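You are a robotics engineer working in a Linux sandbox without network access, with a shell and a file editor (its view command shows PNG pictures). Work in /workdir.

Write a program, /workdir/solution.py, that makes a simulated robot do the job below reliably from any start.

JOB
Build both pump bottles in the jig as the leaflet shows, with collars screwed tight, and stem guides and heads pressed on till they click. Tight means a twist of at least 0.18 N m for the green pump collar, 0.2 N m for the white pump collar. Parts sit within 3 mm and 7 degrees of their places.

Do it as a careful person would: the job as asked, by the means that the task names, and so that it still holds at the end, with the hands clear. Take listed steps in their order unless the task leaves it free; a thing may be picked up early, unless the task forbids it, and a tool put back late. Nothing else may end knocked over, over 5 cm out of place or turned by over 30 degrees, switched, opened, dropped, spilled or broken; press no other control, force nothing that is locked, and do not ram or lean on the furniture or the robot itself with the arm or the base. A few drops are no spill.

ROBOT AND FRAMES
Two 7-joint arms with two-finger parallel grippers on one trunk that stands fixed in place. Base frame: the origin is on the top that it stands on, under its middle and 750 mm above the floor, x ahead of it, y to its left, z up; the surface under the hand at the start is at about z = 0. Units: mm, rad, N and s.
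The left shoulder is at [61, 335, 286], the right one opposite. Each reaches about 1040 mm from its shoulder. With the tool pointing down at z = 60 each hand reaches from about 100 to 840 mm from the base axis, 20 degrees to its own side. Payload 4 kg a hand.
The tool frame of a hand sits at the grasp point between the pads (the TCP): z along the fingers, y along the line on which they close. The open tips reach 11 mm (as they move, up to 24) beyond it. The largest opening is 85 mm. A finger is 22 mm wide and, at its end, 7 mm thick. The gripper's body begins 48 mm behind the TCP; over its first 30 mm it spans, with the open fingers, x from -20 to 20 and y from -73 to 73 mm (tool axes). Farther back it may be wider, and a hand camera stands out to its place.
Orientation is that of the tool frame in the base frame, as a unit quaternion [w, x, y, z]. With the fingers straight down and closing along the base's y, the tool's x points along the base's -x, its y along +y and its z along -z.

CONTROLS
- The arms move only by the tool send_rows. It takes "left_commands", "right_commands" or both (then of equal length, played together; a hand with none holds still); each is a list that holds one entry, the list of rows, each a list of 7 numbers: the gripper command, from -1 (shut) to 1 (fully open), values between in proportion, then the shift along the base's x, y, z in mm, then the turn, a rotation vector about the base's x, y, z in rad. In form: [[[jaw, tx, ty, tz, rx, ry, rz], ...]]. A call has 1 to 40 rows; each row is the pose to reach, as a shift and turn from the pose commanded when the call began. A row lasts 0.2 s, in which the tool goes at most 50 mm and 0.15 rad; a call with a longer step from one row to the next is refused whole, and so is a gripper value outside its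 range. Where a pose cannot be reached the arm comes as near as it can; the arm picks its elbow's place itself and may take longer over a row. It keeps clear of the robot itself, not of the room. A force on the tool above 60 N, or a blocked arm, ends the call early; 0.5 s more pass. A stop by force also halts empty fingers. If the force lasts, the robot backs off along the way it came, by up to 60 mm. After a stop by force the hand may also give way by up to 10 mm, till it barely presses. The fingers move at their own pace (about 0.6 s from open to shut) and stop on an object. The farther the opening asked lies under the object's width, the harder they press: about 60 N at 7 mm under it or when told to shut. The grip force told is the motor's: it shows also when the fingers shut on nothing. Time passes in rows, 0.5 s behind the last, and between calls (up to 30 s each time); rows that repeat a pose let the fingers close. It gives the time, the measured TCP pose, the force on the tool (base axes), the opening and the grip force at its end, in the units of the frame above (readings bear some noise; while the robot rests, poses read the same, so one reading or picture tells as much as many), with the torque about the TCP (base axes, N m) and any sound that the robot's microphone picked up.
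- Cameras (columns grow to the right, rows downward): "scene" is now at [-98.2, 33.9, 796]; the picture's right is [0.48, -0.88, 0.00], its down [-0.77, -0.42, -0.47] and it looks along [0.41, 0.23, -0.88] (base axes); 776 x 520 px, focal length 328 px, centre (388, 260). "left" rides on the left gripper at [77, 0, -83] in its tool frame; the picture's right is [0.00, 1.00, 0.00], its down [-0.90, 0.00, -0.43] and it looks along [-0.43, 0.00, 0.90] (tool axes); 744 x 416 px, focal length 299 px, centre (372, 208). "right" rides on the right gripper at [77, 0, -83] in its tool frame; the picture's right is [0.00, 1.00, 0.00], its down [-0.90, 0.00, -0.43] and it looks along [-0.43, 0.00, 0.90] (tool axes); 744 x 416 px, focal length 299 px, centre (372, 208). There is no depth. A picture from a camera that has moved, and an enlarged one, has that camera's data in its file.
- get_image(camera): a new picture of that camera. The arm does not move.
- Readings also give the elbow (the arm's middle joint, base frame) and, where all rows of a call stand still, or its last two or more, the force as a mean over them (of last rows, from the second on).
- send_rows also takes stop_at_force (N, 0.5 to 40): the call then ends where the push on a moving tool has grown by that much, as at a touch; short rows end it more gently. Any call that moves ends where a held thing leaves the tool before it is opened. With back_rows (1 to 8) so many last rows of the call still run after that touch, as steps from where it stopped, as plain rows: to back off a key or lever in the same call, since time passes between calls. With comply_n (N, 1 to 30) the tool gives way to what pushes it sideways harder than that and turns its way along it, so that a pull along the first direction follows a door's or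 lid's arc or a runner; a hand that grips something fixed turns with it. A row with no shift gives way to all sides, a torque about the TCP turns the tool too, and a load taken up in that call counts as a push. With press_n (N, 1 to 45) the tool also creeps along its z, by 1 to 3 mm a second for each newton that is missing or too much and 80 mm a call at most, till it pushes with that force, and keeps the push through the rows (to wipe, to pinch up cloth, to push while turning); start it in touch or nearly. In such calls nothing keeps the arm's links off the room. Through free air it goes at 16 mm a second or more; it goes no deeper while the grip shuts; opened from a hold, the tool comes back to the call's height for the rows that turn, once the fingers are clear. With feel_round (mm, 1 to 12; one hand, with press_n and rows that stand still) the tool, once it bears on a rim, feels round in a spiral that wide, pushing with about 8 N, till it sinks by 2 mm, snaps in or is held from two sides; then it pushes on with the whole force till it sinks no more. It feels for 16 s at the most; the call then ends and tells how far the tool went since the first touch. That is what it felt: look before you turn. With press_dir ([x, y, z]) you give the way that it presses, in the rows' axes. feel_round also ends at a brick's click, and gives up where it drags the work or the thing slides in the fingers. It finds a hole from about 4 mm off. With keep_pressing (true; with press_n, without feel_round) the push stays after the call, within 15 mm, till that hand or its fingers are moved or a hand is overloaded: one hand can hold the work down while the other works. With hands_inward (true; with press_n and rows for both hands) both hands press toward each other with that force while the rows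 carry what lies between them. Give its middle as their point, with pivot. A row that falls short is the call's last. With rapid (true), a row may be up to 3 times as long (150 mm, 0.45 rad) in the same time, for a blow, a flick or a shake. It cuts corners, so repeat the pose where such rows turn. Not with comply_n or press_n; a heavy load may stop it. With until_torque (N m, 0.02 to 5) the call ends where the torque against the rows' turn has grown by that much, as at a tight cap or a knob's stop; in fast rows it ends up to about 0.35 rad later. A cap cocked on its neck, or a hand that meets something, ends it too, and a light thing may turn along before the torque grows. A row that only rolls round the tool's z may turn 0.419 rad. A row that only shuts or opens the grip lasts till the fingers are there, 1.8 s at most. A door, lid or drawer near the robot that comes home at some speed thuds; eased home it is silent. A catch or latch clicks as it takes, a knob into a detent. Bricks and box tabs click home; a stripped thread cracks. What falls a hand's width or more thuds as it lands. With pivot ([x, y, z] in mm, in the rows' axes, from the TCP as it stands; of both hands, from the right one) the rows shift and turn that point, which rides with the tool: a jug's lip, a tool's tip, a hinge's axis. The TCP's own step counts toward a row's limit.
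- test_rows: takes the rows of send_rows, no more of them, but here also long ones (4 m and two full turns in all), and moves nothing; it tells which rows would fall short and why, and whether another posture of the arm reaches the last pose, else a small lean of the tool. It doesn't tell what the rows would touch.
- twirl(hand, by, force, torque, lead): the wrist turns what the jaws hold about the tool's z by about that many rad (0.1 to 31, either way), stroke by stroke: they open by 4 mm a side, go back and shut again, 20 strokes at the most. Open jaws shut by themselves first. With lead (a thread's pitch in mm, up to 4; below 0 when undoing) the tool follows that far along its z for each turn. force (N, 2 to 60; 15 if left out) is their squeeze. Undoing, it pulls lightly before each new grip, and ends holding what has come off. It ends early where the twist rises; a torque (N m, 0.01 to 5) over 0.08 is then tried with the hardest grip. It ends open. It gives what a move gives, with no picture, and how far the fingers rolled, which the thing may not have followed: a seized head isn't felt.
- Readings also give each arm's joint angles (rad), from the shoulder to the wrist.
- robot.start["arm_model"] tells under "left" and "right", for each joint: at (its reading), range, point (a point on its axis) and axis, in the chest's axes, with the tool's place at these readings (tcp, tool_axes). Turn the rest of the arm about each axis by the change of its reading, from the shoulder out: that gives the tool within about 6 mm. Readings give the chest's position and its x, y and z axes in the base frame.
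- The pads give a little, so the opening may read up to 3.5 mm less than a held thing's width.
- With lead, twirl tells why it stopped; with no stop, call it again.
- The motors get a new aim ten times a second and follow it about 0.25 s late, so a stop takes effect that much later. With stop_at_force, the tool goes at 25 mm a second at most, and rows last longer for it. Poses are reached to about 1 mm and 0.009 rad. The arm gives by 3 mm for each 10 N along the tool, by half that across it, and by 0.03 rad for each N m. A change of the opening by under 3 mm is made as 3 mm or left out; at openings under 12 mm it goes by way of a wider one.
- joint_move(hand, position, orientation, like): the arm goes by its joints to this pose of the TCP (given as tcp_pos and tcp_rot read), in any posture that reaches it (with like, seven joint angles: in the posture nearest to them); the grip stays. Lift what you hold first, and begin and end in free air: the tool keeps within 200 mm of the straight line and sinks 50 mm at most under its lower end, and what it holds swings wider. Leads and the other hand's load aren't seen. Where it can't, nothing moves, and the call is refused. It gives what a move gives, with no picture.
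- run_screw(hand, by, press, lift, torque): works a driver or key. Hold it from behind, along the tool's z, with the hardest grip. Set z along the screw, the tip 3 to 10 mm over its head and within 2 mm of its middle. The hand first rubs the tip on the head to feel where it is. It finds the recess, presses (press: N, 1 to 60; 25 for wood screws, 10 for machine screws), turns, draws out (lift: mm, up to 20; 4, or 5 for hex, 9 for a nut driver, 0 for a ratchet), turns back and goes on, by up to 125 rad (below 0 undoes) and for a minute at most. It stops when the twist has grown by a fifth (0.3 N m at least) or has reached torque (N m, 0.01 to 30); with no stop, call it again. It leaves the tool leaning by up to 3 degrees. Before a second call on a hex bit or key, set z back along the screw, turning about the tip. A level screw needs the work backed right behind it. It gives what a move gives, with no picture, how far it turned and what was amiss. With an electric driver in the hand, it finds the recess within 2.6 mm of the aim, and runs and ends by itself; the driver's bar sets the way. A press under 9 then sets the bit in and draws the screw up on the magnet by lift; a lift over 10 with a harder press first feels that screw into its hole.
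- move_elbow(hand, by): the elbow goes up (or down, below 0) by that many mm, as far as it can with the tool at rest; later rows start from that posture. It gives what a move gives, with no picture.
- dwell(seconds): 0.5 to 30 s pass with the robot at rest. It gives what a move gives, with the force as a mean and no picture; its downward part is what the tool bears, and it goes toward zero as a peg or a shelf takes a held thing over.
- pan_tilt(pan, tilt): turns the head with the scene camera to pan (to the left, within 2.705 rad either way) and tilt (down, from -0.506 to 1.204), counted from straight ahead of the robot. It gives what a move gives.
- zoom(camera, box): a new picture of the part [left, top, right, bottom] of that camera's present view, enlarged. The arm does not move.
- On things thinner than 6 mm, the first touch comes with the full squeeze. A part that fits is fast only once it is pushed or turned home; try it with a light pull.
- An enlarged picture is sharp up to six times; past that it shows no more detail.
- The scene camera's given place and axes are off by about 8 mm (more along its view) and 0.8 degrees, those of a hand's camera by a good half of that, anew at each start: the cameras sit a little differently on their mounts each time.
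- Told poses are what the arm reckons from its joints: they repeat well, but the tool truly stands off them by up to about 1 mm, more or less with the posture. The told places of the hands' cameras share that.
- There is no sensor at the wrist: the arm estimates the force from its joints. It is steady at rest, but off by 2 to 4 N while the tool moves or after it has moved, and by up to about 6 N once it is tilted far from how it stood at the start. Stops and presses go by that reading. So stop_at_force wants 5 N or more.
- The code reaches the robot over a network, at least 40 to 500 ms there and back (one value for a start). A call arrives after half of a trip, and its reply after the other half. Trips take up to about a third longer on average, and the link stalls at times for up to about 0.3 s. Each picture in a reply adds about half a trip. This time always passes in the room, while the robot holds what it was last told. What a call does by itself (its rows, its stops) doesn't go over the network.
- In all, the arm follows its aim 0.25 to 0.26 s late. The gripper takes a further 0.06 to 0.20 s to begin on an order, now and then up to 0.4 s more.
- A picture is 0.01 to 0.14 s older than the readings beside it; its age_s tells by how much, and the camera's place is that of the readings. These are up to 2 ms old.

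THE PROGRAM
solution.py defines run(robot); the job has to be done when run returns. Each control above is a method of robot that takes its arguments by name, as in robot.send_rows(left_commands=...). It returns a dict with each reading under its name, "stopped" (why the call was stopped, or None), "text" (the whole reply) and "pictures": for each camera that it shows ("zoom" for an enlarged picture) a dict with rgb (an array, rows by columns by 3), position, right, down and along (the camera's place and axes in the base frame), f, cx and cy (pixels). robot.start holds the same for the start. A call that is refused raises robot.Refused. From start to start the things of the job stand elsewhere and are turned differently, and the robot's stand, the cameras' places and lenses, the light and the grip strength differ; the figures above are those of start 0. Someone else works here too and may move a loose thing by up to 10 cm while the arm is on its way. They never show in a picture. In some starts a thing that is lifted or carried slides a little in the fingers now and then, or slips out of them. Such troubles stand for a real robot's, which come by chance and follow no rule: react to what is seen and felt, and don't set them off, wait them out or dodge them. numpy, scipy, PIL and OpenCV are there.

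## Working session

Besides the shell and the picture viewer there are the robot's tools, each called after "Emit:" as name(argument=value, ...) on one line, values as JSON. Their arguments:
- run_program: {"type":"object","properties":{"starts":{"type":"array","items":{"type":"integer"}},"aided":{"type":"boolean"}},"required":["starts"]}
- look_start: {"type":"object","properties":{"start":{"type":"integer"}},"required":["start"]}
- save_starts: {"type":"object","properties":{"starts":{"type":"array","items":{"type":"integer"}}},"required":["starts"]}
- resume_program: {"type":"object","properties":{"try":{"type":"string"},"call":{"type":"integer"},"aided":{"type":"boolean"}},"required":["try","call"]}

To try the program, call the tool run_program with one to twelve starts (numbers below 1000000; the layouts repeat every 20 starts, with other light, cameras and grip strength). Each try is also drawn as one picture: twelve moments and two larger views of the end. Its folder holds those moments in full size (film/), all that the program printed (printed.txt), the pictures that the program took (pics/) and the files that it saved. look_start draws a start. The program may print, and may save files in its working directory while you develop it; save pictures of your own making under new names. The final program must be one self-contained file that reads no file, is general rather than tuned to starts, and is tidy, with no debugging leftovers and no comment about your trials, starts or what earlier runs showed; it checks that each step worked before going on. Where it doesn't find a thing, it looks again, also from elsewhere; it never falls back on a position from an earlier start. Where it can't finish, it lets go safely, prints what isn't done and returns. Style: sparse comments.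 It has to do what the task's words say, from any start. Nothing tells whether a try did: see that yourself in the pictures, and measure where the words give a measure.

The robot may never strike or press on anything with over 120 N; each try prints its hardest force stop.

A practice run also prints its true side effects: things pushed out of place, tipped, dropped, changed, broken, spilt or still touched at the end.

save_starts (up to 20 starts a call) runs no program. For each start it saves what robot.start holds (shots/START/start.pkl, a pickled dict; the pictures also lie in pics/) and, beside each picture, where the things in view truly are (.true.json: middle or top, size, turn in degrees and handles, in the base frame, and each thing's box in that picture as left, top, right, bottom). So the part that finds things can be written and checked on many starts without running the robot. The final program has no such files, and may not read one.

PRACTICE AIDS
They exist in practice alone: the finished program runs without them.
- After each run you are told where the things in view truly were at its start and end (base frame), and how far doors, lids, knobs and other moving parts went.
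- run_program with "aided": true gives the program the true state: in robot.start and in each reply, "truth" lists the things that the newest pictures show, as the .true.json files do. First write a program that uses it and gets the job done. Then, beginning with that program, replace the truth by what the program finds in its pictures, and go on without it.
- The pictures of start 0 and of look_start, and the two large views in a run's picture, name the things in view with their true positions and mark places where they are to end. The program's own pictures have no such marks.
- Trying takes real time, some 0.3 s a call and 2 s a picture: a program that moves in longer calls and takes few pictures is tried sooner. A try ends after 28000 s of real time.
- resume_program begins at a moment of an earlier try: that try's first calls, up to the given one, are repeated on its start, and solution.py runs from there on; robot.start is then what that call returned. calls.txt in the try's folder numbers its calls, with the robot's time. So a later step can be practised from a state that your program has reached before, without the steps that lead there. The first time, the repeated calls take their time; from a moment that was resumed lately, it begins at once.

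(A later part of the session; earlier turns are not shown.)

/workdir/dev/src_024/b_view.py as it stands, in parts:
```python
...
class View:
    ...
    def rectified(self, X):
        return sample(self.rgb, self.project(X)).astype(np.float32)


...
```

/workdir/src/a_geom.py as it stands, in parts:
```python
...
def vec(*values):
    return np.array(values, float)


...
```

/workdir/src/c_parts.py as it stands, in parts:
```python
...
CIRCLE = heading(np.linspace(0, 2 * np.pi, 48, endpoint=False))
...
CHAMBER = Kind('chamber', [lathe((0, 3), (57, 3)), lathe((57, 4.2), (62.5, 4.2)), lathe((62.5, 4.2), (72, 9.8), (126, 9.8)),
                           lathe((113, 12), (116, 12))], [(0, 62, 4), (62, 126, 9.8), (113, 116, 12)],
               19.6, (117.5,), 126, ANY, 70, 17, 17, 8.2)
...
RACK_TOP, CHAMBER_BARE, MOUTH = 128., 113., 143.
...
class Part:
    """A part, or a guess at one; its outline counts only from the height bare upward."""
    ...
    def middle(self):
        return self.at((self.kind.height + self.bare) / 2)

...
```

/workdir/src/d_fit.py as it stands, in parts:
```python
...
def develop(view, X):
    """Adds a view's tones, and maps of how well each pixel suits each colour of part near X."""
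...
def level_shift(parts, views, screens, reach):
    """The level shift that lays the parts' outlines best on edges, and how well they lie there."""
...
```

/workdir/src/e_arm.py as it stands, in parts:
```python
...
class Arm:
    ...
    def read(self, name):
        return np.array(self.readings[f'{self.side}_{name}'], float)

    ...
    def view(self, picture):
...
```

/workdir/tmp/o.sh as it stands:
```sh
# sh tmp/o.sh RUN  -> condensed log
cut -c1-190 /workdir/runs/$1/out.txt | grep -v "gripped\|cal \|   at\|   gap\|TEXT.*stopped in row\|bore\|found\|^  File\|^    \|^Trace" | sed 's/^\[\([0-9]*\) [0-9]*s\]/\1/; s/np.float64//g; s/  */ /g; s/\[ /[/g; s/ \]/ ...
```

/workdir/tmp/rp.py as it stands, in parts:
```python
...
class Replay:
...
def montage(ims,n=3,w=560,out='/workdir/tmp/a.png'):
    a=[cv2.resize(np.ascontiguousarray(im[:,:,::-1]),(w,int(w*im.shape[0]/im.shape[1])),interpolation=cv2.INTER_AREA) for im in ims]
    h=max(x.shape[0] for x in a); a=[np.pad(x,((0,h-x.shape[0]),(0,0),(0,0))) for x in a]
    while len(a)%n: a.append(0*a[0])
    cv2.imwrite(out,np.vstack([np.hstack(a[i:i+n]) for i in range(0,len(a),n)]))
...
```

```bash
cd /workdir && cat src/a_geom.py src/spy.py mk.sh; cat tmp/rp.py
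```

```text
"""Builds both pump bottles in the jig, following the leaflet."""
import copy
from dataclasses import dataclass
from itertools import islice

import cv2
import numpy as np
from scipy import ndimage
from scipy.optimize import least_squares
from scipy.spatial.distance import cdist
from scipy.spatial.transform import Rotation

UP = np.array([0., 0., 1.])


class Trouble(Exception):
    """A step did not go as planned."""


# ---------------------------------------------------------------- geometry

def vec(*values):
    return np.array(values, float)


def norm(v):
    return np.linalg.norm(v, axis=-1)


def unit(v):
    return v / np.maximum(norm(v), 1e-9)[..., None]


def heading(angle):
    return np.stack([np.cos(angle), np.sin(angle), 0 * np.asarray(angle)], -1)


def turn(rotvec):
    rotvec = np.asarray(rotvec, float)
    return Rotation.from_rotvec(rotvec.reshape(-1, 3)).as_matrix().reshape(rotvec.shape + (3,))


def about(axis, angle):
    return turn(np.asarray(angle, float)[..., None] * np.eye(3)[axis])


def rotvec(R):
    return Rotation.from_matrix(R).as_rotvec()


def swing(a, b):
    """The smallest turn that takes direction a to direction b."""
    cross = np.cross(a, b)
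    return turn(unit(cross + 1e-7 * vec(1, 0, 0)) * np.arctan2(norm(cross), (a * b).sum(-1))[..., None])


def lean(axis):
    return np.arccos(np.clip(axis[..., 2], -1, 1))


def wrap(angle):
    return (angle + np.pi) % (2 * np.pi) - np.pi


def grid(*axes):
    return np.stack(np.meshgrid(*axes, indexing='ij'), -1).astype(float)


def apply(R, v):
    return (R @ v[..., None])[..., 0]


def cheapest(cost, count):
    """Indices of the lowest costs; 99 and more means impossible."""
    order = np.argsort(cost, axis=None)[:count]
    return np.unravel_index(order[cost.flat[order] < 99], cost.shape)


def outside(q):
    return norm(np.maximum(q, 0)) + np.minimum(q.max(-1), 0)


class Box:
    def __init__(self, centre, R, half):
        self.centre, self.R, self.half = centre, R, vec(*half)
        self.size = norm(self.half)

    def distance(self, X):
        return outside(abs((X - self.centre) @ self.R) - self.half)

    def hides(self, eye, X):
        """Whether the box lies between the eye and each point."""
        start, ray = (eye - self.centre) @ self.R, (X - eye) @ self.R + 1e-9
        a, b = (-self.half - start) / ray, (self.half - start) / ray
        return np.maximum(np.minimum(a, b).max(-1), 0) < np.minimum(np.maximum(a, b).min(-1), 1)


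class Rod:
    """A cylinder from a to b, grown all round by pad."""

    def __init__(self, a, b, radius, pad=0.):
        self.centre, self.axis, self.half = (a + b) / 2, unit(b - a), norm(b - a) / 2
        self.radius, self.pad = radius, pad
        self.size = np.hypot(self.half, radius) + pad

    def distance(self, X):
        d = X - self.centre
        along = d @ self.axis
        across = np.sqrt(np.maximum((d * d).sum(-1) - along ** 2, 0))
        return outside(np.stack([across - self.radius, abs(along) - self.half], -1)) - self.pad


def ball(centre, radius):
    return Rod(centre, centre + UP / 1000, 0, radius)


def block(low, high):
    low, high = vec(*low), vec(*high)
    return Box((low + high) / 2, np.eye(3), (high - low) / 2)


def clearance(X, radii, solids, cap=25.):
    """Least distance of each set of spheres (..., n, 3) from the solids."""
    flat, r = X.reshape(-1, 3), np.broadcast_to(radii, X.shape[:-1]).ravel()
    least = np.full(len(flat), cap)
    square = (flat * flat).sum(1)
    for s in solids:
        near = np.flatnonzero(square - 2 * flat @ s.centre + s.centre @ s.centre < (s.size + r + cap) ** 2)
        least[near] = np.minimum(least[near], s.distance(flat[near]) - r[near])
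    return least.reshape(X.shape[:-1]).min(-1)


def tightness(room):
    """The cost of passing so near to something; the margins may be used up where there is no other way."""
    return np.maximum(14 - room, 0) / 8 + np.maximum(-room, 0) + 99 * (room < -5)


# ---------------------------------------------------------------- the arms' shape and reach

UPPER_ARM, FOREARM, HAND = 420.8, 314.4, 309.5
SHOULDER = {'left': vec(60, 330, 285.8), 'right': vec(60, -330, 285.8)}
JOINT_SIGNS = {'left': vec(-1, 1, 1, 1, 1, 1, 1), 'right': vec(1, 1, -1, 1, -1, 1, -1)}
PAD_HALF = 11.


def tip_reach(gap):
    return np.sqrt(57.15 ** 2 - (gap / 2 - 5.85) ** 2) - 32.85


def finger_points(gap):
    face = [(2.5, 0), (7.5, .2), (10, 2)] + [(x, back) for x in (4, PAD_HALF) for back in (8, 18, 28)]
    return np.array([(i * x, j * (gap / 2 + y), tip_reach(gap) - back) for x, back in face
                     for y in ((0, 7, 14) if back > 7 else (0, 3.5, 7)) for i in (-1, 1) for j in (-1, 1)])


def hand_spheres(gap):
    """Centres in the tool frame and radii, margins included."""
    link, knuckle = vec(gap / 2 + 19, tip_reach(gap) - 48), vec(48 + gap / 12, -66 - gap / 5)
    paired = [(0, *link, 20), (0, *(link + knuckle) / 2, 21), (0, *knuckle, 23), (0, 12, -68, 25), (58, 22, -145, 31)]
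    single = [(0, 0, -105, 44), (0, 0, -145, 44), (-41, 0, -92, 27), (-41, 0, -112, 27), (77, 0, -94, 30)]
    single += [(0, 0, -z, 50) for z in (190, 230, 270, HAND)]
    rows = np.array(single + paired + [(x, -y, z, r) for x, y, z, r in paired])
    return rows[:, :3], rows[:, 3]


def arm_spheres(side, elbow, wrist):
    upper = [SHOULDER[side] + f * (elbow - SHOULDER[side]) for f in (.4, .6, .8, 1)]
    lower = [elbow + f * (wrist - elbow) for f in (.25, .5, .75)]
    return np.stack(upper + lower, -2), vec(55, 55, 60, 68, 58, 50, 50)


def forward(side, u):
    """Tool place, tool axes, elbow and wrist for joint angles u."""
    upper = about(2, u[..., 0]) @ about(1, u[..., 1])
    lower = upper @ about(2, u[..., 2]) @ about(1, u[..., 3])
    R = lower @ about(2, u[..., 4]) @ about(1, u[..., 5]) @ about(2, u[..., 6] - np.pi)
    elbow = SHOULDER[side] + UPPER_ARM * upper[..., 2]
    wrist = elbow + FOREARM * lower[..., 2]
    return wrist + HAND * R[..., 2], R, elbow, wrist


def inverse(side, p, R, swivel):
    """Joint angles with the elbow swung to the left by swivel, and the margin to the arm's limits in mm."""
    w = p - HAND * R[..., 2] - SHOULDER[side]
    d = norm(w)
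    along = (d * d + UPPER_ARM ** 2 - FOREARM ** 2) / (2 * d)
    out = np.sqrt(np.maximum(UPPER_ARM ** 2 - along ** 2, 1))
    left = unit(np.cross(UP, w))
    e = along[..., None] * unit(w) + out[..., None] * (np.cos(swivel) * np.cross(unit(w), left) + np.sin(swivel) * left)
    back = np.where((unit(e[..., :2]) * unit(w[..., :2])).sum(-1) < -.3, -1, 1)
    u1, u2 = np.arctan2(back * e[..., 1], back * e[..., 0]), back * lean(unit(e))
    upper = about(2, u1) @ about(1, u2)
    f = unit(apply(upper.swapaxes(-1, -2), w - e))
    u3, u4 = np.arctan2(f[..., 1], f[..., 0]), lean(f)
    M = (upper @ about(2, u3) @ about(1, u4)).swapaxes(-1, -2) @ R @ about(2, np.pi)
    flip = np.where(abs(np.arctan2(M[..., 1, 2], M[..., 0, 2])) > 2.2, -1, 1)
    u5, u6 = np.arctan2(flip * M[..., 1, 2], flip * M[..., 0, 2]), flip * lean(M[..., 2])
    u7 = np.arctan2(flip * M[..., 2, 1], -flip * M[..., 2, 0])
    u = np.stack([u1, u2, u3, u4, u5, u6, u7], -1)
    joints = (vec(2.6, 2.1, 2.6, 9, 2.6, 1.95, 2.9) - abs(u)).min(-1)
    return u, np.minimum.reduce([d - 246, 730 - d, 100 * joints, 100 * (abs(u6) - .2)])


def awkwardness(u):
    """Grows where the arm winds itself up or leans back over its shoulder."""
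    return np.maximum(abs(u[..., [0, 2, 4]]) - vec(1.4, .9, 1.3), 0).sum(-1) + 2 * np.maximum(-u[..., 1], 0)


def finger_boxes(p, R, gap):
    """What the fingers hide from their own camera."""
    tip = tip_reach(gap)
    blocks = [((gap / 2 + 3.5, tip - 20), (PAD_HALF + .4, 3.9, 20.4)), ((gap / 2 + 10, tip - 28), (PAD_HALF, 5, 22)),
              ((gap / 2 + 22, tip - 55), (17, 22, 22))]
    return [Box(p + R @ vec(0, side * y, z), R, half) for (y, z), half in blocks for side in (-1, 1)]

import sys, pickle, time, traceback
np.set_printoptions(precision=2, suppress=True, linewidth=220)
_spy = None
def note(*a):
    print('[%d %.0fs]' % (len(_spy.log), _spy.now) if _spy else '', *a, flush=True)
class Spy:
    def __init__(s, robot):
        s._r = robot; s.start = robot.start; s.Refused = robot.Refused; s.now = 0
        s.log = [('start', {}, s._slim(robot.start))]; s.truth = {}
    def _slim(s, r):
        r = dict(r)
        r['pictures'] = {k: {a: b for a, b in p.items() if a != 'rgb'} for k, p in (r.get('pictures') or {}).items()}
        return r
    def __getattr__(s, name):
        f = getattr(s._r, name)
        def g(**k):
            try: r = f(**k)
            except s.Refused as e:
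                s.log.append((name, k, str(e))); raise
            s.log.append((name, k, s._slim(r))); s.now = r.get('time', s.now)
            x = [l for l in r['text'].split('\n') if l.startswith('heard') or l.startswith('stopped') and 'asked' not in l or 'leant' in l]
            if x: note('   TEXT', name, x)
            return r
        return g
_run = run
def run(robot):
    global _spy
    so = sys.stdout; sys.stdout = open('out.txt', 'w'); _spy = Spy(robot); t0 = time.process_time()
    try: _run(_spy)
    except Exception: traceback.print_exc(file=sys.stdout)
    finally:
        note('cpu %.0f' % (time.process_time() - t0))
        pickle.dump(_spy.log, open('log.pkl', 'wb')); sys.stdout.close(); sys.stdout = so
        print(''.join(l[:200] for l in open('out.txt').readlines()[-2:]))
# sh mk.sh -> final solution.py ; sh mk.sh dev [extra.py] -> with logging
cd /workdir
python3 - "$@" <<'PY'
import sys,glob
dev=len(sys.argv)>1
files=sorted(glob.glob('src/?_*.py'))+sys.argv[2:]+(['src/spy.py'] if dev else [])
s='\n\n\n'.join(open(f).read().strip('\n') for f in files)+'\n'
if not dev:
    s=''.join(l for l in s.splitlines(True) if not l.rstrip().endswith('#dbg')).replace('Refused as refusal','Refused')
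open('solution.py','w').write(s); compile(s,'solution.py','exec'); print(len(s.splitlines()),'lines')
PY
"""replay helpers: from tmp.rp import *"""
import pickle,glob,os,sys,time,re
import numpy as np, cv2
np.set_printoptions(precision=2,suppress=True,linewidth=220)
def note(*a): print(*a)
for _f in sorted(glob.glob('/workdir/src/?_*.py')): exec(compile(open(_f).read(),_f,'exec'))
def folder(r): return r if os.path.isdir(r) else sorted(glob.glob('/workdir/runs/'+r+'*'))[-1]
class End(Exception): pass
class Replay:
    class Refused(Exception): pass
    def __init__(s,run):
        s.dir=folder(run); s.all=pickle.load(open(s.dir+'/log.pkl','rb')); s.log=[0]
        s.files={}
        for f in glob.glob(s.dir+'/pics/*.png'):
            n,c=os.path.basename(f)[:-4].split('_'); s.files[int(n),c]=f
        s.order=sorted(k for k in s.files if k[0]>0)
        mine=[(i,c) for i,l in enumerate(s.all) if i and not isinstance(l[2],str) for c in l[2]['pictures']]
        s.map=dict(zip(mine,s.order)); s.start=s.reply(0)
    def reply(s,i):
        r=dict(s.all[i][2]); r['pictures']={c:dict(p,rgb=cv2.imread(s.files[s.map[i,c] if i else (0,c)])[:,:,::-1].copy()) for c,p in r['pictures'].items()}
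        return r
    def __getattr__(s,name):
        def g(**k):
            i=len(s.log)
            if i>=len(s.all) or s.all[i][0]!=name: raise End(f'{i} {name} {k}')
            s.log.append(0)
            if isinstance(s.all[i][2],str): raise s.Refused(s.all[i][2])
            return s.reply(i)
        return g
    def state(s,i): return next(l[2] for l in s.all[i::-1] if not isinstance(l[2],str) and 'left_tcp_pos' in l[2])
    def zooms(s): return [i for i,l in enumerate(s.all) if l[0]=='zoom']
    def view(s,i):
        r=s.reply(i); h=s.all[i][1]['camera']
        if 'arms' not in s.__dict__:
            s.arms={k:Arm(s,k,dict(s.start)) for k in SHOULDER}
            F=[[vec(*map(float,x.split())) for x in m] for m in re.findall(r'fit \[(.*?)\] \[(.*?)\] \[(.*?)\]',open(s.dir+'/out.txt').read())]
            if '/023_' in s.dir and os.path.exists('/workdir/tmp/cal.pkl'):
                c=pickle.load(open('/workdir/tmp/cal.pkl','rb'))[s.dir[-3:]]; F=[(c[k][0][:,:2],c[k][1],c[k][2]*vec(0,1,1)) for k in ('right','left')]
            for k,f in zip(('right','left'),F): s.arms[k].correction,s.arms[k].cast=f[1:]; s.sockets=np.c_[f[0].reshape(2,2),[32,32]]
        a=s.arms[h]; a.readings=s.state(i); v=a.view(r['pictures']['zoom']); v.side=h; v.truth=r.get('truth'); v.index=i; v.state=a.readings
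        return v
def montage(ims,n=3,w=560,out='/workdir/tmp/a.png'):
    a=[cv2.resize(np.ascontiguousarray(im[:,:,::-1]),(w,int(w*im.shape[0]/im.shape[1])),interpolation=cv2.INTER_AREA) for im in ims]
    h=max(x.shape[0] for x in a); a=[np.pad(x,((0,h-x.shape[0]),(0,0),(0,0))) for x in a]
    while len(a)%n: a.append(0*a[0])
    cv2.imwrite(out,np.vstack([np.hstack(a[i:i+n]) for i in range(0,len(a),n)]))
def dots(im,uv,c=(255,0,0),r=1):
    for p in np.reshape(uv,(-1,2)):
        if np.isfinite(p).all() and abs(p).max()<5000: cv2.circle(im,(int(round(p[0]*8)),int(round(p[1]*8))),r*8,c,-1,cv2.LINE_AA,3)

def truth(r):
    T={}
    for l in r.all:
        if not isinstance(l[2],str):
            for t in l[2].get('truth') or []: T[t['name'],tuple(t['centre'])]=t
    return list(T.values())
KINDS={'bottle':BOTTLE,'chamber':CHAMBER,'ball':BALL,'spring':SPRING,'piston':PISTON,'collar':COLLAR,'guide':GUIDE,'head':HEAD}
def true_parts(T):
    out=[]
    for t in T:
        n=t['name']; k=[v for a,v in KINDS.items() if n.endswith(a)]
        if not k or n.startswith('green pump head') or t['centre'][0]>600: continue
        k=k[0]; c=next((c for c in('green','white','blue','brown') if c in n),{'spring':'steel','ball':'steel','piston':'cream','chamber':'cream'}.get(k.name))
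        R=about(2,np.radians(t['yaw'] or 0))@about(0,np.radians(t['tilt'] or 0))
        f=vec(*t['centre'])-R[:,2]*k.height/2-(12.5*R[:,0]*-1 if k is HEAD else 0)
        p=Part(k,c,f,R); p.t=t; out.append(p)
    return out
def draw(view,parts,c=(255,0,0),up=1):
    im=cv2.resize(view.rgb,None,fx=up,fy=up,interpolation=cv2.INTER_CUBIC)
    for p in parts: dots(im,(p.outline(view)[1]+.5)*up-.5,c,1)
    return im
def crop(im,view,X,half,up=1):
    u=(view.project(X)+.5)*up; h=half*view.scale(X)*up
    return cv2.warpAffine(im,np.array([[150/h,0,150-u[0]*150/h],[0,150/h,150-u[1]*150/h]]),(300,300),flags=cv2.INTER_AREA)
OLD={'left':vec(-1.3,4.5,-.6,-.1,.68,.64),'right':vec(.22,1.23,-5.09,.16,-1.42,.35)}
def old_views(run):
    out=[]; st=pickle.load(open('/workdir/shots/19/start.pkl','rb'))
    class Rb: start=st; log=[0]
    for l in pickle.load(open(folder(run)+'/log.pkl','rb')):
        if l['cam']=='scene': continue
        a=Arm(Rb,l['cam'],dict(st)); a.correction=OLD[l['cam']]; a.readings=l['state']; a.cast=vec(0,.03,-.09)
        v=a.view(l['pic']); v.tag=l['tag']; v.truth=l['truth']; v.side=l['cam']; v.state=l['state']; out.append(v)
    return out
```

```bash
cd /workdir && for s in 200 210 211; do echo == $s; sh tmp/o.sh 025_start$s | tail -32; done; grep -h bore runs/025_*/out.txt | awk '{print $4,$5}' | sort | tr '\n' ';'
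```

```text
== 200
148 sight [-0.1 1.4 0.] 0.88 [177.07 204.9]
151 felt [0. 0.] [0.29 -0.19] 16.3 [0.5 -1.4 1.6]
156 check chamber [0.14 -0.01 1.8 0.05 0.03 0.] 0.88
162 take ball right cost 3.3 slant 0.00 21.8 [145.79 90.77 13.1] [0.16 0.14 -0. -0. 0. -0.] 0.61
170 in hand False [0. -0.5 -0.] 1.0 [-0.18 -0.03 -0.14 -0. -0. 0.]
170 sight [0.6 -0.1 0.] 0.85 [178.25 296.2]
173 felt [0. 0.] [0.59 -0.12] 143.2 [-0.2 0.9 -0.1]
182 take ball right cost 2.0 slant 0.00 21.8 [148.85 30.66 13.1] [0.2 0.56 -0. -0. -0. -0.] 0.76
189 in hand True [0. -3.5 -0.] 0.88 [-0.14 0.02 -3.76 -0. -0. -0.]
189 sight [-0.6 -0.2 0.] 0.85 [176.47 204.7]
192 felt [0. 0.] [-0.23 0.35] 146.4 [0.3 2. -0.3]
202 take spring left cost 3.4 slant 0.25 26.6 [273.04 36.1 5.5] [0.89 0.49 0. -0. -0. 0.] 0.75
209 in hand False [0. 0. -0.03] 0.98 [-0.1 0.02 0.09 0. -0.01 0.]
209 sight [-0.8 0.9 0.] 0.8 [177.45 297.1]
212 felt [0. 0.] [0.44 -0.28] 129.6 [-0.4 0.2 -0.2]
222 take spring right cost 0.8 slant 0.00 26.6 [225.71 -14.28 -0.49] [-0.05 -0.09 0. -0. -0. -0.] 0.83
229 in hand True [-1.5 -1. -0.15] 0.91 [-1.47 -0.38 -0.9 0. -0.15 0.]
229 sight [1.4 -1.7 0.] 0.85 [177.87 203.]
232 felt [0. 0.] [0.14 1.17] 141.6 [0.8 -0.4 0.6]
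234 felt [-0.07 -0.59] [0.14 0.18] 140.9 [-1.1 1.7 -1.1]
236 felt [-0.32 -1.04] [0.08 -1.33] 130.8 [1.4 0.6 -1.]
the spring has not stayed in its place
249 TROUBLE
256 take spring left cost 2.2 slant 0.25 26.6 [216.22 50.47 5.5] [-2.66 2.4 -0. 0. -0. -0.] 0.75
the spring is not between the fingers
259 TROUBLE
285 take spring right cost 1.6 slant 0.25 26.6 [434.11 159.02 105.43] [1.35 -5.48 -0.29 0.1 -0.01 0.07] 0.22
the spring is not where it was
285 TROUBLE
Not done on the blue bottle: piston, collar, guide, head, tightening the collar.
Not done on the brown bottle: spring, piston, collar, guide, head, tightening the collar.
344 cpu 129
== 210
127 in hand False [0. -0.5 0.] 0.69 [-0.14 -0. -0.19 0. -0. 0.]
127 sight [-0.6 1.9 0.] 0.85 [277.72 255.81]
130 felt [0. 0.] [0.23 -0.34] 16.7 [-0.6 1.7 1.1]
135 check chamber [-0.05 -0.8 -1.15 0.01 -0. 0.] 0.89
140 take ball left cost 2.7 slant 0.00 21.8 [252.42 75.44 13.1] [-1.46 -0.18 -0. 0. 0. 0.] 0.76
147 in hand False [-0.5 0. -0.] 1.0 [-0.21 -0.01 -0.14 -0. 0. -0.]
147 sight [-0.1 -0.6 0.] 0.87 [278.47 347.81]
150 felt [0. 0.] [-0.08 0.2] 143.0 [-0.7 1.1 -0.7]
160 take ball right cost 2.7 slant 0.00 21.8 [252.94 135.78 13.1] [-0.86 0.21 0. 0. 0. 0.] 0.61
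167 in hand False [0. -2. -0.] 0.98 [-0.36 -0.04 -0.22 0. -0. -0.]
167 sight [0.8 -0.8 0.] 0.87 [278.52 255.01]
170 felt [0. 0.] [-0.01 -0.01] 142.5 [0.2 0. 1.]
180 take spring left cost 1.0 slant 0.00 26.6 [261.13 25.05 -0.5] [-0.78 -0.09 -0. 0. 0. 0.] 0.85
187 in hand True [0.5 1.5 -0.15] 0.97 [0.34 0.12 1.48 0. -0.17 0.]
187 sight [-0.2 0. 0.] 0.84 [278.27 347.81]
190 felt [0. 0.] [0.04 -0.02] 129.5 [-0.5 0. -0.4]
199 take spring left cost 3.8 slant 1.08 26.6 [404.7 175.25 6.8] [-0.88 -0.71 0. -0. -0. 0.] 0.77
207 in hand False [0. -0.5 0.06] 0.95 [0.05 0.09 0.11 0.01 0. 0.01]
207 sight [-0.6 -1. 0.] 0.8 [277.92 254.01]
210 felt [0. 0.] [-0.02 -0.13] 140.0 [-2. -0.6 -0.6]
212 felt [0.01 0.67] [0.38 1.17] 129.6 [-1.2 1.1 -1.6]
the spring has not stayed in its place
225 TROUBLE
232 take spring left cost 5.0 slant 1.32 26.6 [204.43 182.88 6.8] [0.65 -0.62 -0. -0. -0. 0.08] 0.53
the spring is not between the fingers
235 TROUBLE
288 take spring right cost 1.2 slant 0.25 26.6 [637.29 224.66 121.52] [1.07 4.57 0.55 -0.14 -0.18 -0.22] 0.18
the spring is not where it was
288 TROUBLE
Not done on the blue bottle: piston, collar, guide, head, tightening the collar.
Not done on the brown bottle: spring, piston, collar, guide, head, tightening the collar.
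327 cpu 129
== 211
166 sight [0.8 -0.1 0.] 0.85 [278.79 297.72]
169 felt [0. 0.] [0.24 -0.13] 142.7 [0.4 -0.9 -0.3]
179 take ball right cost 2.6 slant 0.00 21.8 [253.85 86.35 13.1] [0.88 0.3 -0. -0. 0. 0.] 0.54
186 in hand False [0. -1. -0.] 0.93 [-0.45 0.05 -0.3 0. 0. 0.]
186 sight [0.5 0. 0.] 0.89 [277.99 203.52]
189 felt [0. 0.] [0.09 0.17] 141.8 [0.7 -2.3 0.2]
198 take spring right cost 0.2 slant 0.00 26.6 [287.04 -11.51 -0.5] [-0.05 0.98 -0. 0. -0. 0.] 0.7
205 in hand True [0.5 2.5 -0.18] 0.94 [0.42 -0.11 2.47 -0. -0.18 -0.]
205 sight [1. -0.2 0.] 0.82 [279.79 297.52]
208 felt [0. 0.] [-0.19 -0.26] 128.3 [2.2 -2.5 0.8]
217 take spring right cost 3.4 slant 1.32 26.6 [406.13 123.29 6.8] [0.18 -1.17 0. 0. -0. 0.] 0.8
224 in hand False [0.5 0.5 -0.09] 1.0 [-0.03 0.07 -0.07 0.01 -0. 0.02]
224 sight [3.9 -3.1 0.] 0.91 [281.89 200.42]
227 felt [0. 0.] [0.1 0.31] 142.8 [1. -1.1 2.2]
229 felt [-0.25 -0.56] [-1.1 -0.19] 142.6 [1.2 -2.1 2.6]
231 felt [0.25 -0.63] [-0.1 -0.29] 142.6 [1.5 -1.9 1.4]
233 felt [1.07 -0.46] [1.02 0.18] 142.6 [2.3 -1. 2.7]
235 felt [0.63 -1.13] [0.45 -0.97] 142.8 [1.8 -1.8 2.4]
237 felt [-0.38 0.3] [-0.07 0.29] 142.6 [1.1 -0.9 2.4]
239 felt [-0.66 0.54] [-0.75 0.63] 142.6 [0.6 -1.9 2.2]
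241 felt [-0.46 -1.24] [-0.79 -1.05] 142.4 [1. -0.4 -0.3]
244 in hand False [-0.5 -1. 0.09] 0.99 [-0.31 -0.12 -0.04 -0. 0. -0.]
244 sight [-3.1 2.7 0.] 1.0 [278.79 203.12]
247 felt [0. 0.] [-0.35 0.13] 128.7 [2. -0.4 0.9]
the spring has not stayed in its place
261 TROUBLE
268 take spring left cost 2.8 slant 0.50 26.6 [274.71 289.25 128.95] [1.2 -1.24 0.62 -0.08 -0.05 0.06] 0.51
the spring is not between the fingers
271 TROUBLE
Not done on the blue bottle: piston, collar, guide, head, tightening the collar.
Not done on the brown bottle: spring, piston, collar, guide, head, tightening the collar.
331 cpu 88
ball 0.46;ball 0.47;ball 0.47;ball 0.49;ball 0.5;ball 0.51;ball 0.52;ball 0.52;ball 0.52;ball 0.53;ball 0.53;ball 0.53;ball 0.53;ball 0.53;ball 0.54;ball 0.54;ball 0.55;ball 0.55;ball 0.56;ball 0.59;ball 0.64;spring 0.08;spring 0.1;spring 0.11;spring 0.16;spring 0.17;spring 0.21;spring 0.3;spring 0.33;spring 0.35;spring 0.36;spring 0.37;spring 0.37;spring 0.38;spring 0.38;spring 0.39;spring 0.39;spring 0.4;spring 0.42;spring 0.42;
```

```bash
cd /workdir && grep -H "bore spring" runs/025_*/out.txt | sed 's/runs.025_start//; s/.out.txt//' ; cat > tmp/b1.py <<'E'
from tmp.rp import *
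ims=[]
for d in sorted(glob.glob('runs/025_*')):
    txt=open(d+'/out.txt').read()
    r=None
    for m in re.finditer(r'\[(\d+) \d+s\]\s+bore spring ([\d.]+)',txt):
        r=r or Replay(d)
        i=int(m.group(1))-1
        v=r.view(i)
        h,w=v.rgb.shape[:2]
        im=cv2.resize(v.rgb[:,w//2-h//2:w//2+h//2],(300,300))
        cv2.putText(im,'%s %s %s'%(d[-3:],m.group(2),v.side),(3,15),0,.55,(255,0,0),2)
        ims.append(im)
montage(ims,7,270)
E
OMP_NUM_THREADS=1 python3 -m tmp.b1
```

```text
200:[216 479s]    bore spring 0.4
200:[240 525s]    bore spring 0.1
201:[178 399s]    bore spring 0.39
201:[200 450s]    bore spring 0.16
203:[180 391s]    bore spring 0.38
203:[202 441s]    bore spring 0.36
205:[213 567s]    bore spring 0.17
205:[240 635s]    bore spring 0.42
208:[190 419s]    bore spring 0.42
208:[226 497s]    bore spring 0.37
209:[272 513s]    bore spring 0.35
209:[291 546s]    bore spring 0.38
210:[194 481s]    bore spring 0.3
210:[217 528s]    bore spring 0.08
211:[212 467s]    bore spring 0.21
211:[252 544s]    bore spring 0.11
212:[181 380s]    bore spring 0.39
212:[212 448s]    bore spring 0.37
213:[199 447s]    bore spring 0.33
```

View /workdir/tmp/a.png

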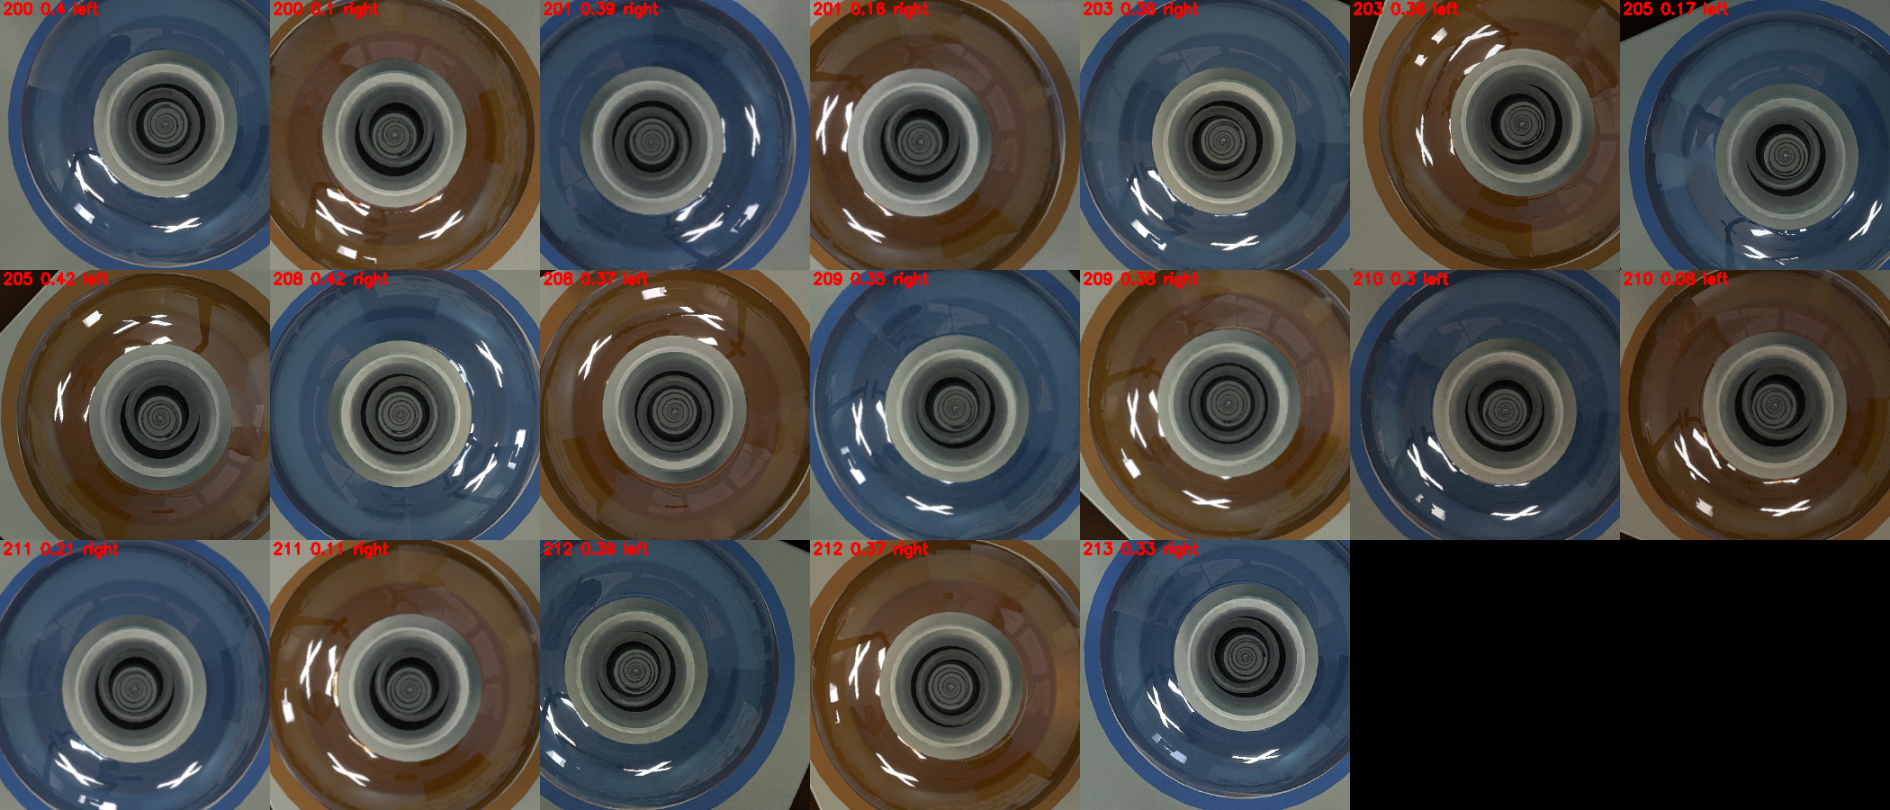

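```bash
cd /workdir && cat > tmp/b1.py <<'E'
from tmp.rp import *
ims=[]; out=[]
for d in sorted(glob.glob('runs/025_*')):
    txt=open(d+'/out.txt').read()
    r=None
    for m in re.finditer(r'\[(\d+) \d+s\]\s+bore (\w+) ([\d.]+)',txt):
        r=r or Replay(d)
        i=int(m.group(1))-1
        v=r.view(i)
        ax=vec(*map(float,re.findall(r'sight \[.*?\] [\d.]+ \[(.*?)\]',txt[:m.start()])[-1].split()))
        ch=Part(CHAMBER,'cream',vec(*ax,17),np.eye(3),113.)
        develop(v,ch.middle())
        ax=ax+level_shift([ch],[v],(),3)[0][:2]
        def rings(z,*radii): return v.rectified(vec(*ax,z)+np.multiply.outer(radii,CIRCLE)).sum(-1)
        ref=np.median(rings(MOUTH,9))
        prof=rings(90,*np.arange(4,9.1,.5))/ref
        print(d[-3:],m.group(2)[:4],m.group(3),'eye',(v.eye-vec(*ax,143)).round(0),prof.mean(1),'%.2f'%rings(90,*np.arange(5.5,7.9,.3)).mean().__truediv__(ref))
        if m.group(2)=='ball':
            h,w=v.rgb.shape[:2]
            im=cv2.resize(v.rgb[:,w//2-h//2:w//2+h//2][h//4:-h//4,h//4:-h//4],(300,300))
            cv2.putText(im,'%s %s %s'%(d[-3:],m.group(3),v.side),(3,15),0,.55,(255,0,0),2)
            ims.append(im)
montage(ims[:8],4,270)
E
OMP_NUM_THREADS=1 python3 -m tmp.b1 | sort -k2,2 -s
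```

```text
200 ball 0.52 eye [  1.  -1. 189.] [0.52 0.34 0.15 0.11 0.11 0.11 0.11 0.11 0.28 0.43 0.48] 0.13
200 ball 0.51 eye [ -2.   2. 190.] [0.5  0.34 0.16 0.12 0.11 0.11 0.11 0.12 0.27 0.42 0.48] 0.13
201 ball 0.47 eye [ -0.   0. 190.] [0.44 0.32 0.18 0.11 0.1  0.1  0.1  0.1  0.25 0.36 0.45] 0.12
201 ball 0.49 eye [ -1.  -0. 190.] [0.5  0.33 0.16 0.1  0.09 0.09 0.09 0.1  0.25 0.4  0.46] 0.11
203 ball 0.53 eye [ -1.   1. 189.] [0.53 0.36 0.17 0.12 0.11 0.11 0.11 0.11 0.28 0.42 0.5 ] 0.13
203 ball 0.53 eye [ -0.   1. 190.] [0.52 0.36 0.18 0.13 0.12 0.12 0.12 0.12 0.28 0.41 0.5 ] 0.14
205 ball 0.64 eye [  0.   0. 190.] [0.62 0.44 0.21 0.16 0.14 0.14 0.14 0.13 0.32 0.48 0.59] 0.16
205 ball 0.59 eye [ -0.  -1. 190.] [0.57 0.41 0.25 0.14 0.13 0.13 0.12 0.14 0.32 0.45 0.57] 0.15
208 ball 0.53 eye [ -0.   0. 190.] [0.52 0.35 0.16 0.12 0.11 0.11 0.11 0.11 0.26 0.41 0.48] 0.13
208 ball 0.52 eye [ -0.   0. 190.] [0.54 0.35 0.13 0.11 0.11 0.11 0.1  0.1  0.25 0.45 0.48] 0.12
209 ball 0.53 eye [ -0.   1. 190.] [0.55 0.36 0.15 0.13 0.12 0.12 0.13 0.12 0.27 0.46 0.49] 0.14
209 ball 0.5 eye [ -0.  -0. 189.] [0.52 0.34 0.15 0.11 0.1  0.1  0.1  0.1  0.27 0.43 0.48] 0.12
210 ball 0.54 eye [ -0.   0. 190.] [0.55 0.36 0.15 0.1  0.1  0.09 0.1  0.1  0.27 0.44 0.5 ] 0.11
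210 ball 0.53 eye [  0.   0. 190.] [0.49 0.35 0.21 0.11 0.1  0.1  0.09 0.12 0.26 0.38 0.5 ] 0.12
211 ball 0.52 eye [ -0.   1. 190.] [0.52 0.35 0.17 0.13 0.12 0.12 0.12 0.12 0.27 0.42 0.48] 0.13
211 ball 0.54 eye [ -1.  -0. 190.] [0.54 0.37 0.18 0.12 0.11 0.11 0.11 0.11 0.27 0.43 0.5 ] 0.13
212 ball 0.56 eye [  0.   0. 190.] [0.56 0.38 0.19 0.13 0.12 0.12 0.12 0.12 0.28 0.43 0.51] 0.14
212 ball 0.55 eye [ -1.   0. 190.] [0.58 0.39 0.18 0.13 0.12 0.12 0.12 0.12 0.28 0.44 0.52] 0.14
213 ball 0.47 eye [ -1.   1. 189.] [0.47 0.31 0.14 0.11 0.09 0.09 0.1  0.1  0.23 0.39 0.44] 0.11
213 ball 0.46 eye [ -1.   0. 190.] [0.44 0.3  0.15 0.11 0.1  0.1  0.1  0.09 0.23 0.33 0.43] 0.11
215 ball 0.55 eye [ -1.  -1. 191.] [0.57 0.35 0.14 0.12 0.12 0.12 0.12 0.12 0.27 0.48 0.51] 0.13
200 spri 0.4 eye [  1.  -0. 190.] [0.47 0.35 0.15 0.22 0.36 0.42 0.45 0.28 0.29 0.39 0.45] 0.34
200 spri 0.1 eye [  0.  -1. 191.] [0.47 0.4  0.26 0.27 0.24 0.21 0.24 0.23 0.36 0.42 0.44] 0.25
201 spri 0.39 eye [ -0.  -0. 190.] [0.44 0.36 0.18 0.22 0.32 0.42 0.4  0.28 0.3  0.39 0.44] 0.33
201 spri 0.16 eye [ -0.   1. 191.] [0.44 0.36 0.23 0.25 0.27 0.24 0.26 0.23 0.32 0.39 0.41] 0.26
203 spri 0.38 eye [ -1.   0. 190.] [0.43 0.31 0.16 0.23 0.32 0.39 0.4  0.27 0.26 0.39 0.45] 0.32
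203 spri 0.36 eye [  1.   1. 190.] [0.51 0.31 0.12 0.19 0.27 0.4  0.32 0.24 0.2  0.43 0.44] 0.28
205 spri 0.17 eye [  0.   1. 190.] [0.51 0.49 0.28 0.36 0.36 0.31 0.32 0.27 0.42 0.49 0.53] 0.33
205 spri 0.42 eye [  1.   1. 190.] [0.52 0.39 0.17 0.23 0.33 0.46 0.33 0.27 0.25 0.47 0.5 ] 0.32
208 spri 0.42 eye [ -0.  -0. 191.] [0.47 0.36 0.14 0.18 0.38 0.42 0.49 0.3  0.24 0.4  0.44] 0.35
208 spri 0.37 eye [  1.   2. 190.] [0.46 0.36 0.2  0.22 0.31 0.4  0.33 0.27 0.33 0.4  0.43] 0.31
209 spri 0.35 eye [ -1.  -0. 190.] [0.45 0.35 0.21 0.22 0.3  0.37 0.31 0.25 0.33 0.4  0.44] 0.30
209 spri 0.38 eye [  0.   0. 190.] [0.46 0.34 0.15 0.2  0.35 0.41 0.42 0.28 0.24 0.38 0.43] 0.33
210 spri 0.3 eye [ -0.   0. 190.] [0.47 0.38 0.25 0.28 0.32 0.29 0.28 0.23 0.36 0.43 0.44] 0.29
210 spri 0.08 eye [ -0.  -0. 190.] [0.46 0.4  0.27 0.27 0.25 0.21 0.23 0.21 0.35 0.42 0.43] 0.24
211 spri 0.21 eye [ -1.  -1. 191.] [0.5  0.43 0.26 0.3  0.3  0.26 0.28 0.25 0.34 0.43 0.45] 0.28
211 spri 0.11 eye [  1.  -1. 191.] [0.48 0.4  0.26 0.26 0.25 0.22 0.25 0.23 0.33 0.41 0.43] 0.25
212 spri 0.39 eye [ -0.   0. 190.] [0.5  0.38 0.22 0.25 0.35 0.43 0.32 0.26 0.37 0.41 0.48] 0.33
212 spri 0.37 eye [  1.  -1. 190.] [0.48 0.37 0.24 0.26 0.32 0.39 0.3  0.27 0.39 0.41 0.46] 0.32
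213 spri 0.33 eye [ -1.   0. 191.] [0.43 0.32 0.16 0.18 0.25 0.36 0.29 0.24 0.23 0.38 0.39] 0.26
```

```bash
cd /workdir && for s in 201 203 206; do echo == $s; sh tmp/o.sh 025_start$s | tail -30; done
```

```text
== 201
617 felt [-1.27 -0.09] [-0.67 -0.66] 143.7 [0.4 1.5 2.]
619 felt [-0.69 1.52] [-0.09 0.35] 143.9 [0.8 2. 1.4]
622 in hand False [-0.5 1.5 0.] 0.86 [-0.03 -0. 0.03 -0. -0. 0.]
622 sight [-0.2 -0.6 0.] 0.83 [277.55 296.94]
625 felt [0. 0.] [1.18 -0.39] 143.7 [-0.2 1.2 2.4]
627 felt [-0.59 0.2] [-0.12 -0.29] 143.5 [1.1 -1.2 0.8]
629 felt [-0.55 0.69] [-0.02 0.21] 143.8 [1.2 2. 0.8]
631 felt [-1.35 0.54] [-1.32 0.21] 143.6 [0.5 2.2 1.5]
633 felt [0.15 0.94] [0.58 0.11] 143.6 [0.9 2. 0.4]
635 felt [-0.84 1.22] [-0.27 0.27] 143.5 [0.7 1.9 3.1]
637 felt [-0.46 -0.5] [-0.02 -1.49] 143.5 [0.9 0.8 0.]
639 felt [-0.06 1.56] [0.38 0.71] 143.7 [1.6 1.5 1.3]
642 in hand False [0. 0.5 0.] 0.84 [-0.05 -0.01 -0.03 -0. -0. -0.]
642 sight [0. 0.3 0.] 0.83 [277.55 297.24]
645 felt [0. 0.] [0.87 -0.55] 143.6 [1.1 1.9 2.4]
647 felt [-0.44 0.27] [0.07 -0.45] 143.7 [2.4 0.9 0.2]
649 felt [-0.46 0.82] [0.07 0.35] 143.5 [0.4 0.4 1.1]
651 felt [-1.08 0.43] [-0.73 -0.15] 143.5 [-1. 1.4 1.8]
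653 felt [0.35 0.86] [0.57 0.55] 143.7 [1.2 0.2 1.1]
655 felt [-1.02 1.24] [-0.33 0.35] 143.8 [0.9 1.6 1.9]
657 felt [-0.85 -0.5] [-0.43 -0.95] 143.6 [-0.1 2. 0.4]
659 felt [-0.85 1.69] [-0.43 0.85] 143.9 [0.7 2.2 1.2]
the piston does not go in
661 TROUBLE
Stopped: the piston will not go into the blue pump.
Not done on the blue bottle: piston, collar, guide, head, tightening the collar.
Not done on the brown bottle: piston, collar, guide, head, tightening the collar.
667 in hand False [0. 1. 0.] 0.96 [0.13 -0.09 0.22 -0. -0.01 0.]
670 set down piston [417.34 250.23 -0.28] [417.44 249.84 0.]
673 cpu 104
== 203
474 felt [0. 0.] [0.25 0.03] 128.9 [-0.4 0.8 0.7]
476 felt [-0.53 -0.01] [-0.57 0.15] 129.9 [0. 0.4 0.2]
478 felt [-0.07 -0.66] [0.38 0.03] 129.7 [0.8 0.7 1.4]
480 felt [-0.36 -1.02] [-0.42 -0.54] 131.1 [-0.2 0.8 0.9]
482 felt [-0.12 0.53] [0.48 0.76] 124.8 [1.1 2.1 0.5]
484 felt [0.4 -1.07] [0.97 -0.48] 121.3 [0.9 1.3 5.6]
490 check white collar [1.65 -0.9 0.95 -0. 0. 0.] 0.88
490 screw plan 3.5 left [-0.4 -0.69 0.61] [-1.44 0.42 0. 2.31 0.53 1.26 0.26] [-0. -0. 1.] [0.99 0.88 0.75 1. -0.56 1.44 0.04] 0.98
495 hold 56.9 15.5 [-1. 1.6 3.7]
the right arm finds no free way
505 TROUBLE
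509 screw plan 4.9 right [-0.37 -0.79 0.5] [1.42 0.56 0. 2.22 0.39 -0.71 -0.16] [0.15 0.36 0.92] [0.19 -0.02 -0. 2.36 -0.38 1.07 -0.76] 0.59
the left arm cannot get out of the way
509 TROUBLE
511 screw plan 4.9 right [-0.37 -0.79 0.5] [1.42 0.56 0. 2.22 0.39 -0.71 -0.16] [0.15 0.36 0.92] [0.19 -0.02 -0. 2.36 -0.38 1.07 -0.76] 0.59
the left arm cannot get out of the way
511 TROUBLE
513 screw plan 4.9 right [-0.37 -0.79 0.5] [1.42 0.56 0. 2.22 0.39 -0.71 -0.16] [0.15 0.36 0.92] [0.19 -0.02 -0. 2.36 -0.38 1.07 -0.76] 0.59
the left arm cannot get out of the way
513 TROUBLE
Stopped: the white collar cannot be screwed tight.
Not done on the blue bottle: guide, head.
Not done on the brown bottle: guide, head, tightening the collar.
the left arm cannot get out of the way
517 TROUBLE
the left arm cannot get out of the way
519 TROUBLE
the left arm cannot get out of the way
521 TROUBLE
523 cpu 143
== 206
11 fit [334.64 223.47 240.64 223.59] [0.18 -51.2 228.74 0.01 -0.08 -0.02] [0. -0.07 0.13] 0.06
28 fit [278.21 297.28 278.31 203.28] [-3.05 -2.84 -2.32 0.06 -0.26 0.63] [0. -0.02 0.] 0.112
45 gone spring [347.06 26.6 12.8]
53 gone spring [476.75 52.85 31.5]
93 gone white collar [295.07 82.17 20.67]
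cv2.error: OpenCV(4.12.0) /io/opencv/modules/imgproc/src/median_blur.simd.hpp:242: error: (-215:Assertion failed) k < 16 in function 'medianBlur_8u_O1'

120 cpu 104
```

```bash
cd /workdir && for s in 208 213 215; do echo == $s; sh tmp/o.sh 025_start$s | tail -26; done; echo == 205; sh tmp/o.sh 025_start205 | grep -B4 TROUBLE
```

```text
== 208
495 stroke 0.05 9.84 [0.83 0.4 -3.75] 29.3 28.6 [-0.7 0.3 1.] True
503 twist 0.27
506 stroke 0.03 9.87 [0.33 -0. 0.48] 29.3 30.5 [0.1 1. 0.6] True
514 twist 0.17
517 stroke 0.06 9.94 [0.13 0.1 0.1] 29.3 30.7 [-1.6 1.2 0.7] True
525 twist 0.26
528 stroke 0.03 9.96 [0.03 0.2 0.24] 29.3 45.0 [0.2 0.6 0.5] True
536 twist 0.27
539 stroke 0.04 10.01 [0.03 -0.4 0.16] 29.3 49.6 [-0.3 0.4 0.8] True
547 twist 0.26
550 stroke 0.03 10.04 [-0.27 -0.1 -0.21] 29.3 50.2 [0.1 0.6 1.6] True
558 twist 0.32
569 take green guide left cost 1.2 slant 0.00 36.6 [317.06 -18.96 0.] [0.03 -0.11 0. -0. 0. -0.] 0.98
576 in hand False [0. 0. 0.] 0.9 [-0.05 -0. -0.14 0. -0. -0.]
576 sight [0.6 1.4 0.] 0.9 [278.92 298.37]
579 felt [0. 0.] [0.3 -0.03] 135.3 [0.9 1.7 1.6]
580 press 10 [0.4 -0.1 -0.4] 134.9 [0.8 1.6 9.2]
581 press 17 [0.5 -0.3 -0.8] 134.5 [-0.4 1.6 17.3]
582 TEXT send_rows ['heard: snap']
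582 press 24 [0.1 -0.3 -1.8] 133.5 [-1.2 1.1 24.8]
583 press 12.0 [0.3 -0.3 -1.8] 133.5 [-1.2 0.8 14.9]
584 press 3 [-0.7 0.2 -1.6] 133.7 [-0.2 1. 1.7]
589 check green guide [0.42 -0.4 0.5 -0.01 0.01 0.] 0.75
Not done on the blue bottle: head.
Not done on the brown bottle: guide, head.
592 cpu 124
== 213
480 in hand False [-2. 0.5 0.] 0.79 [-0.02 -0. 0.03 0. -0. -0.01]
480 sight [-0.3 -0.5 0.] 0.87 [277.82 206.28]
483 felt [0. 0.] [-0.27 0.4] 142.7 [2.6 -1.1 3.4]
485 felt [0.33 -0.4] [0.53 -0.2] 142.5 [1.7 -1. 3.4]
487 felt [-0.18 -0.6] [0.06 -0.02] 142.5 [2.1 -1.3 3.2]
489 felt [-0.44 -0.9] [-0.11 -0.47] 142.5 [3.9 -0.6 3.8]
491 felt [0.5 0.48] [-0.07 1.] 142.7 [3.1 -1.2 3.2]
493 felt [-0.99 -0.55] [-1.56 -0.04] 142.8 [3.3 -1.6 4.4]
495 felt [0.89 0.22] [0.49 0.13] 142.5 [2.8 -1. 3.3]
497 felt [-0.67 -0.92] [-0.82 -0.56] 142.7 [3.1 -1.9 2.5]
the spring does not go in
499 TROUBLE
the spring cannot be put down with this grip
501 TROUBLE
the spring cannot be put down with this grip
503 TROUBLE
Stopped: the spring will not go into the brown pump.
Not done on the blue bottle: piston, collar, guide, head, tightening the collar.
Not done on the brown bottle: spring, piston, collar, guide, head, tightening the collar.
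the spring cannot be put down with this grip
507 TROUBLE
the spring cannot be put down with this grip
509 TROUBLE
the spring cannot be put down with this grip
511 TROUBLE
513 cpu 85
== 215
240 ball [254.67 83.29 13.1] 0.4250938029646314
245 take ball right cost 2.4 slant 0.00 21.8 [253.31 26.54 13.1] [-1.39 2.24 -0. -0. -0. 0.] 0.46
the ball is not between the fingers
248 TROUBLE
260 board [352.6 61.6] 243.00000000000003 126.0 0.0
260 ball [252.6 26.89 13.1] 0.4628655883810061
260 ball [252.37 86.47 13.1] 0.4391342994611637
265 take ball right cost 2.1 slant 0.00 21.8 [252.04 26.39 13.1] [-0.57 -0.5 -0. 0. 0. 0.] 0.46
the ball is not between the fingers
268 TROUBLE
280 board [352.3 61.3] 242.99998474121094 126.00000000000092 -0.0
280 ball [254.83 25.31 13.1] 0.4717656487430058
280 ball [254.14 86.13 13.1] 0.44299873938124296
285 take ball right cost 2.6 slant 0.00 21.8 [253.34 25.93 13.1] [-1.49 0.61 -0. 0. 0. 0.] 0.53
the ball is not between the fingers
288 TROUBLE
300 board [352.69 60.92] 243.36919679508287 125.25388899298564 0.5305095653907788
300 ball [254.83 25.05 13.1] 0.4515883843807485
300 ball [254.7 85.02 13.1] 0.423585973687645
306 take ball left cost 2.6 slant 0.00 21.8 [250.52 24.72 13.1] [-4.3 -0.34 -0. 0. 0. -0.] 0.44
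the ball is not between the fingers
309 TROUBLE
Stopped: the ball will not go into the brown pump.
Not done on the blue bottle: spring, piston, collar, guide, head, tightening the collar.
Not done on the brown bottle: ball, spring, piston, collar, guide, head, tightening the collar.
316 cpu 63
== 205
44 take blue bottle right cost 2.9 slant 0.80 37.0 [179.74 314.48 4.02] [0.47 -0.32 -0.21 -0. -0.01 -0.] 0.71
51 in hand False [-1.5 1. 0.] 0.94 [-0.3 -0.18 -0.23 -0. 0. -0.]
51 sight [0. 0. 0.] 0.0 [228.35 197.74]
the blue socket is not where it was
51 TROUBLE
--
 [-0.51 0.82 0.]] 0.09040385760092562
59 in hand False [-1. 1. 0.] 0.93 [-0.3 0.36 -0.08 -0. -0. -0.]
59 sight [0. 0. 0.] 0.0 [228.35 197.74]
the blue socket is not where it was
59 TROUBLE
--
473 felt [-1.33 -0.32] [-0.85 -0.49] 131.7 [0.9 -0.7 2.1]
475 felt [-0.36 0.89] [0.05 0.41] 131.7 [-2.1 -0.7 2.]
477 felt [0.64 -0.66] [0.8 -0.87] 131.5 [-2.8 -0.9 2.7]
the white collar does not go in
479 TROUBLE
--
536 felt [0.32 -0.78] [0.7 -0.76] 131.8 [0.5 -1.4 1.9]
538 felt [0.51 0.82] [0.9 0.64] 130.6 [-0.6 -2.1 3.8]
540 felt [-1.31 0.64] [-0.87 0.27] 131.9 [-0.6 -2.4 1.1]
the white collar does not go in
542 TROUBLE
```

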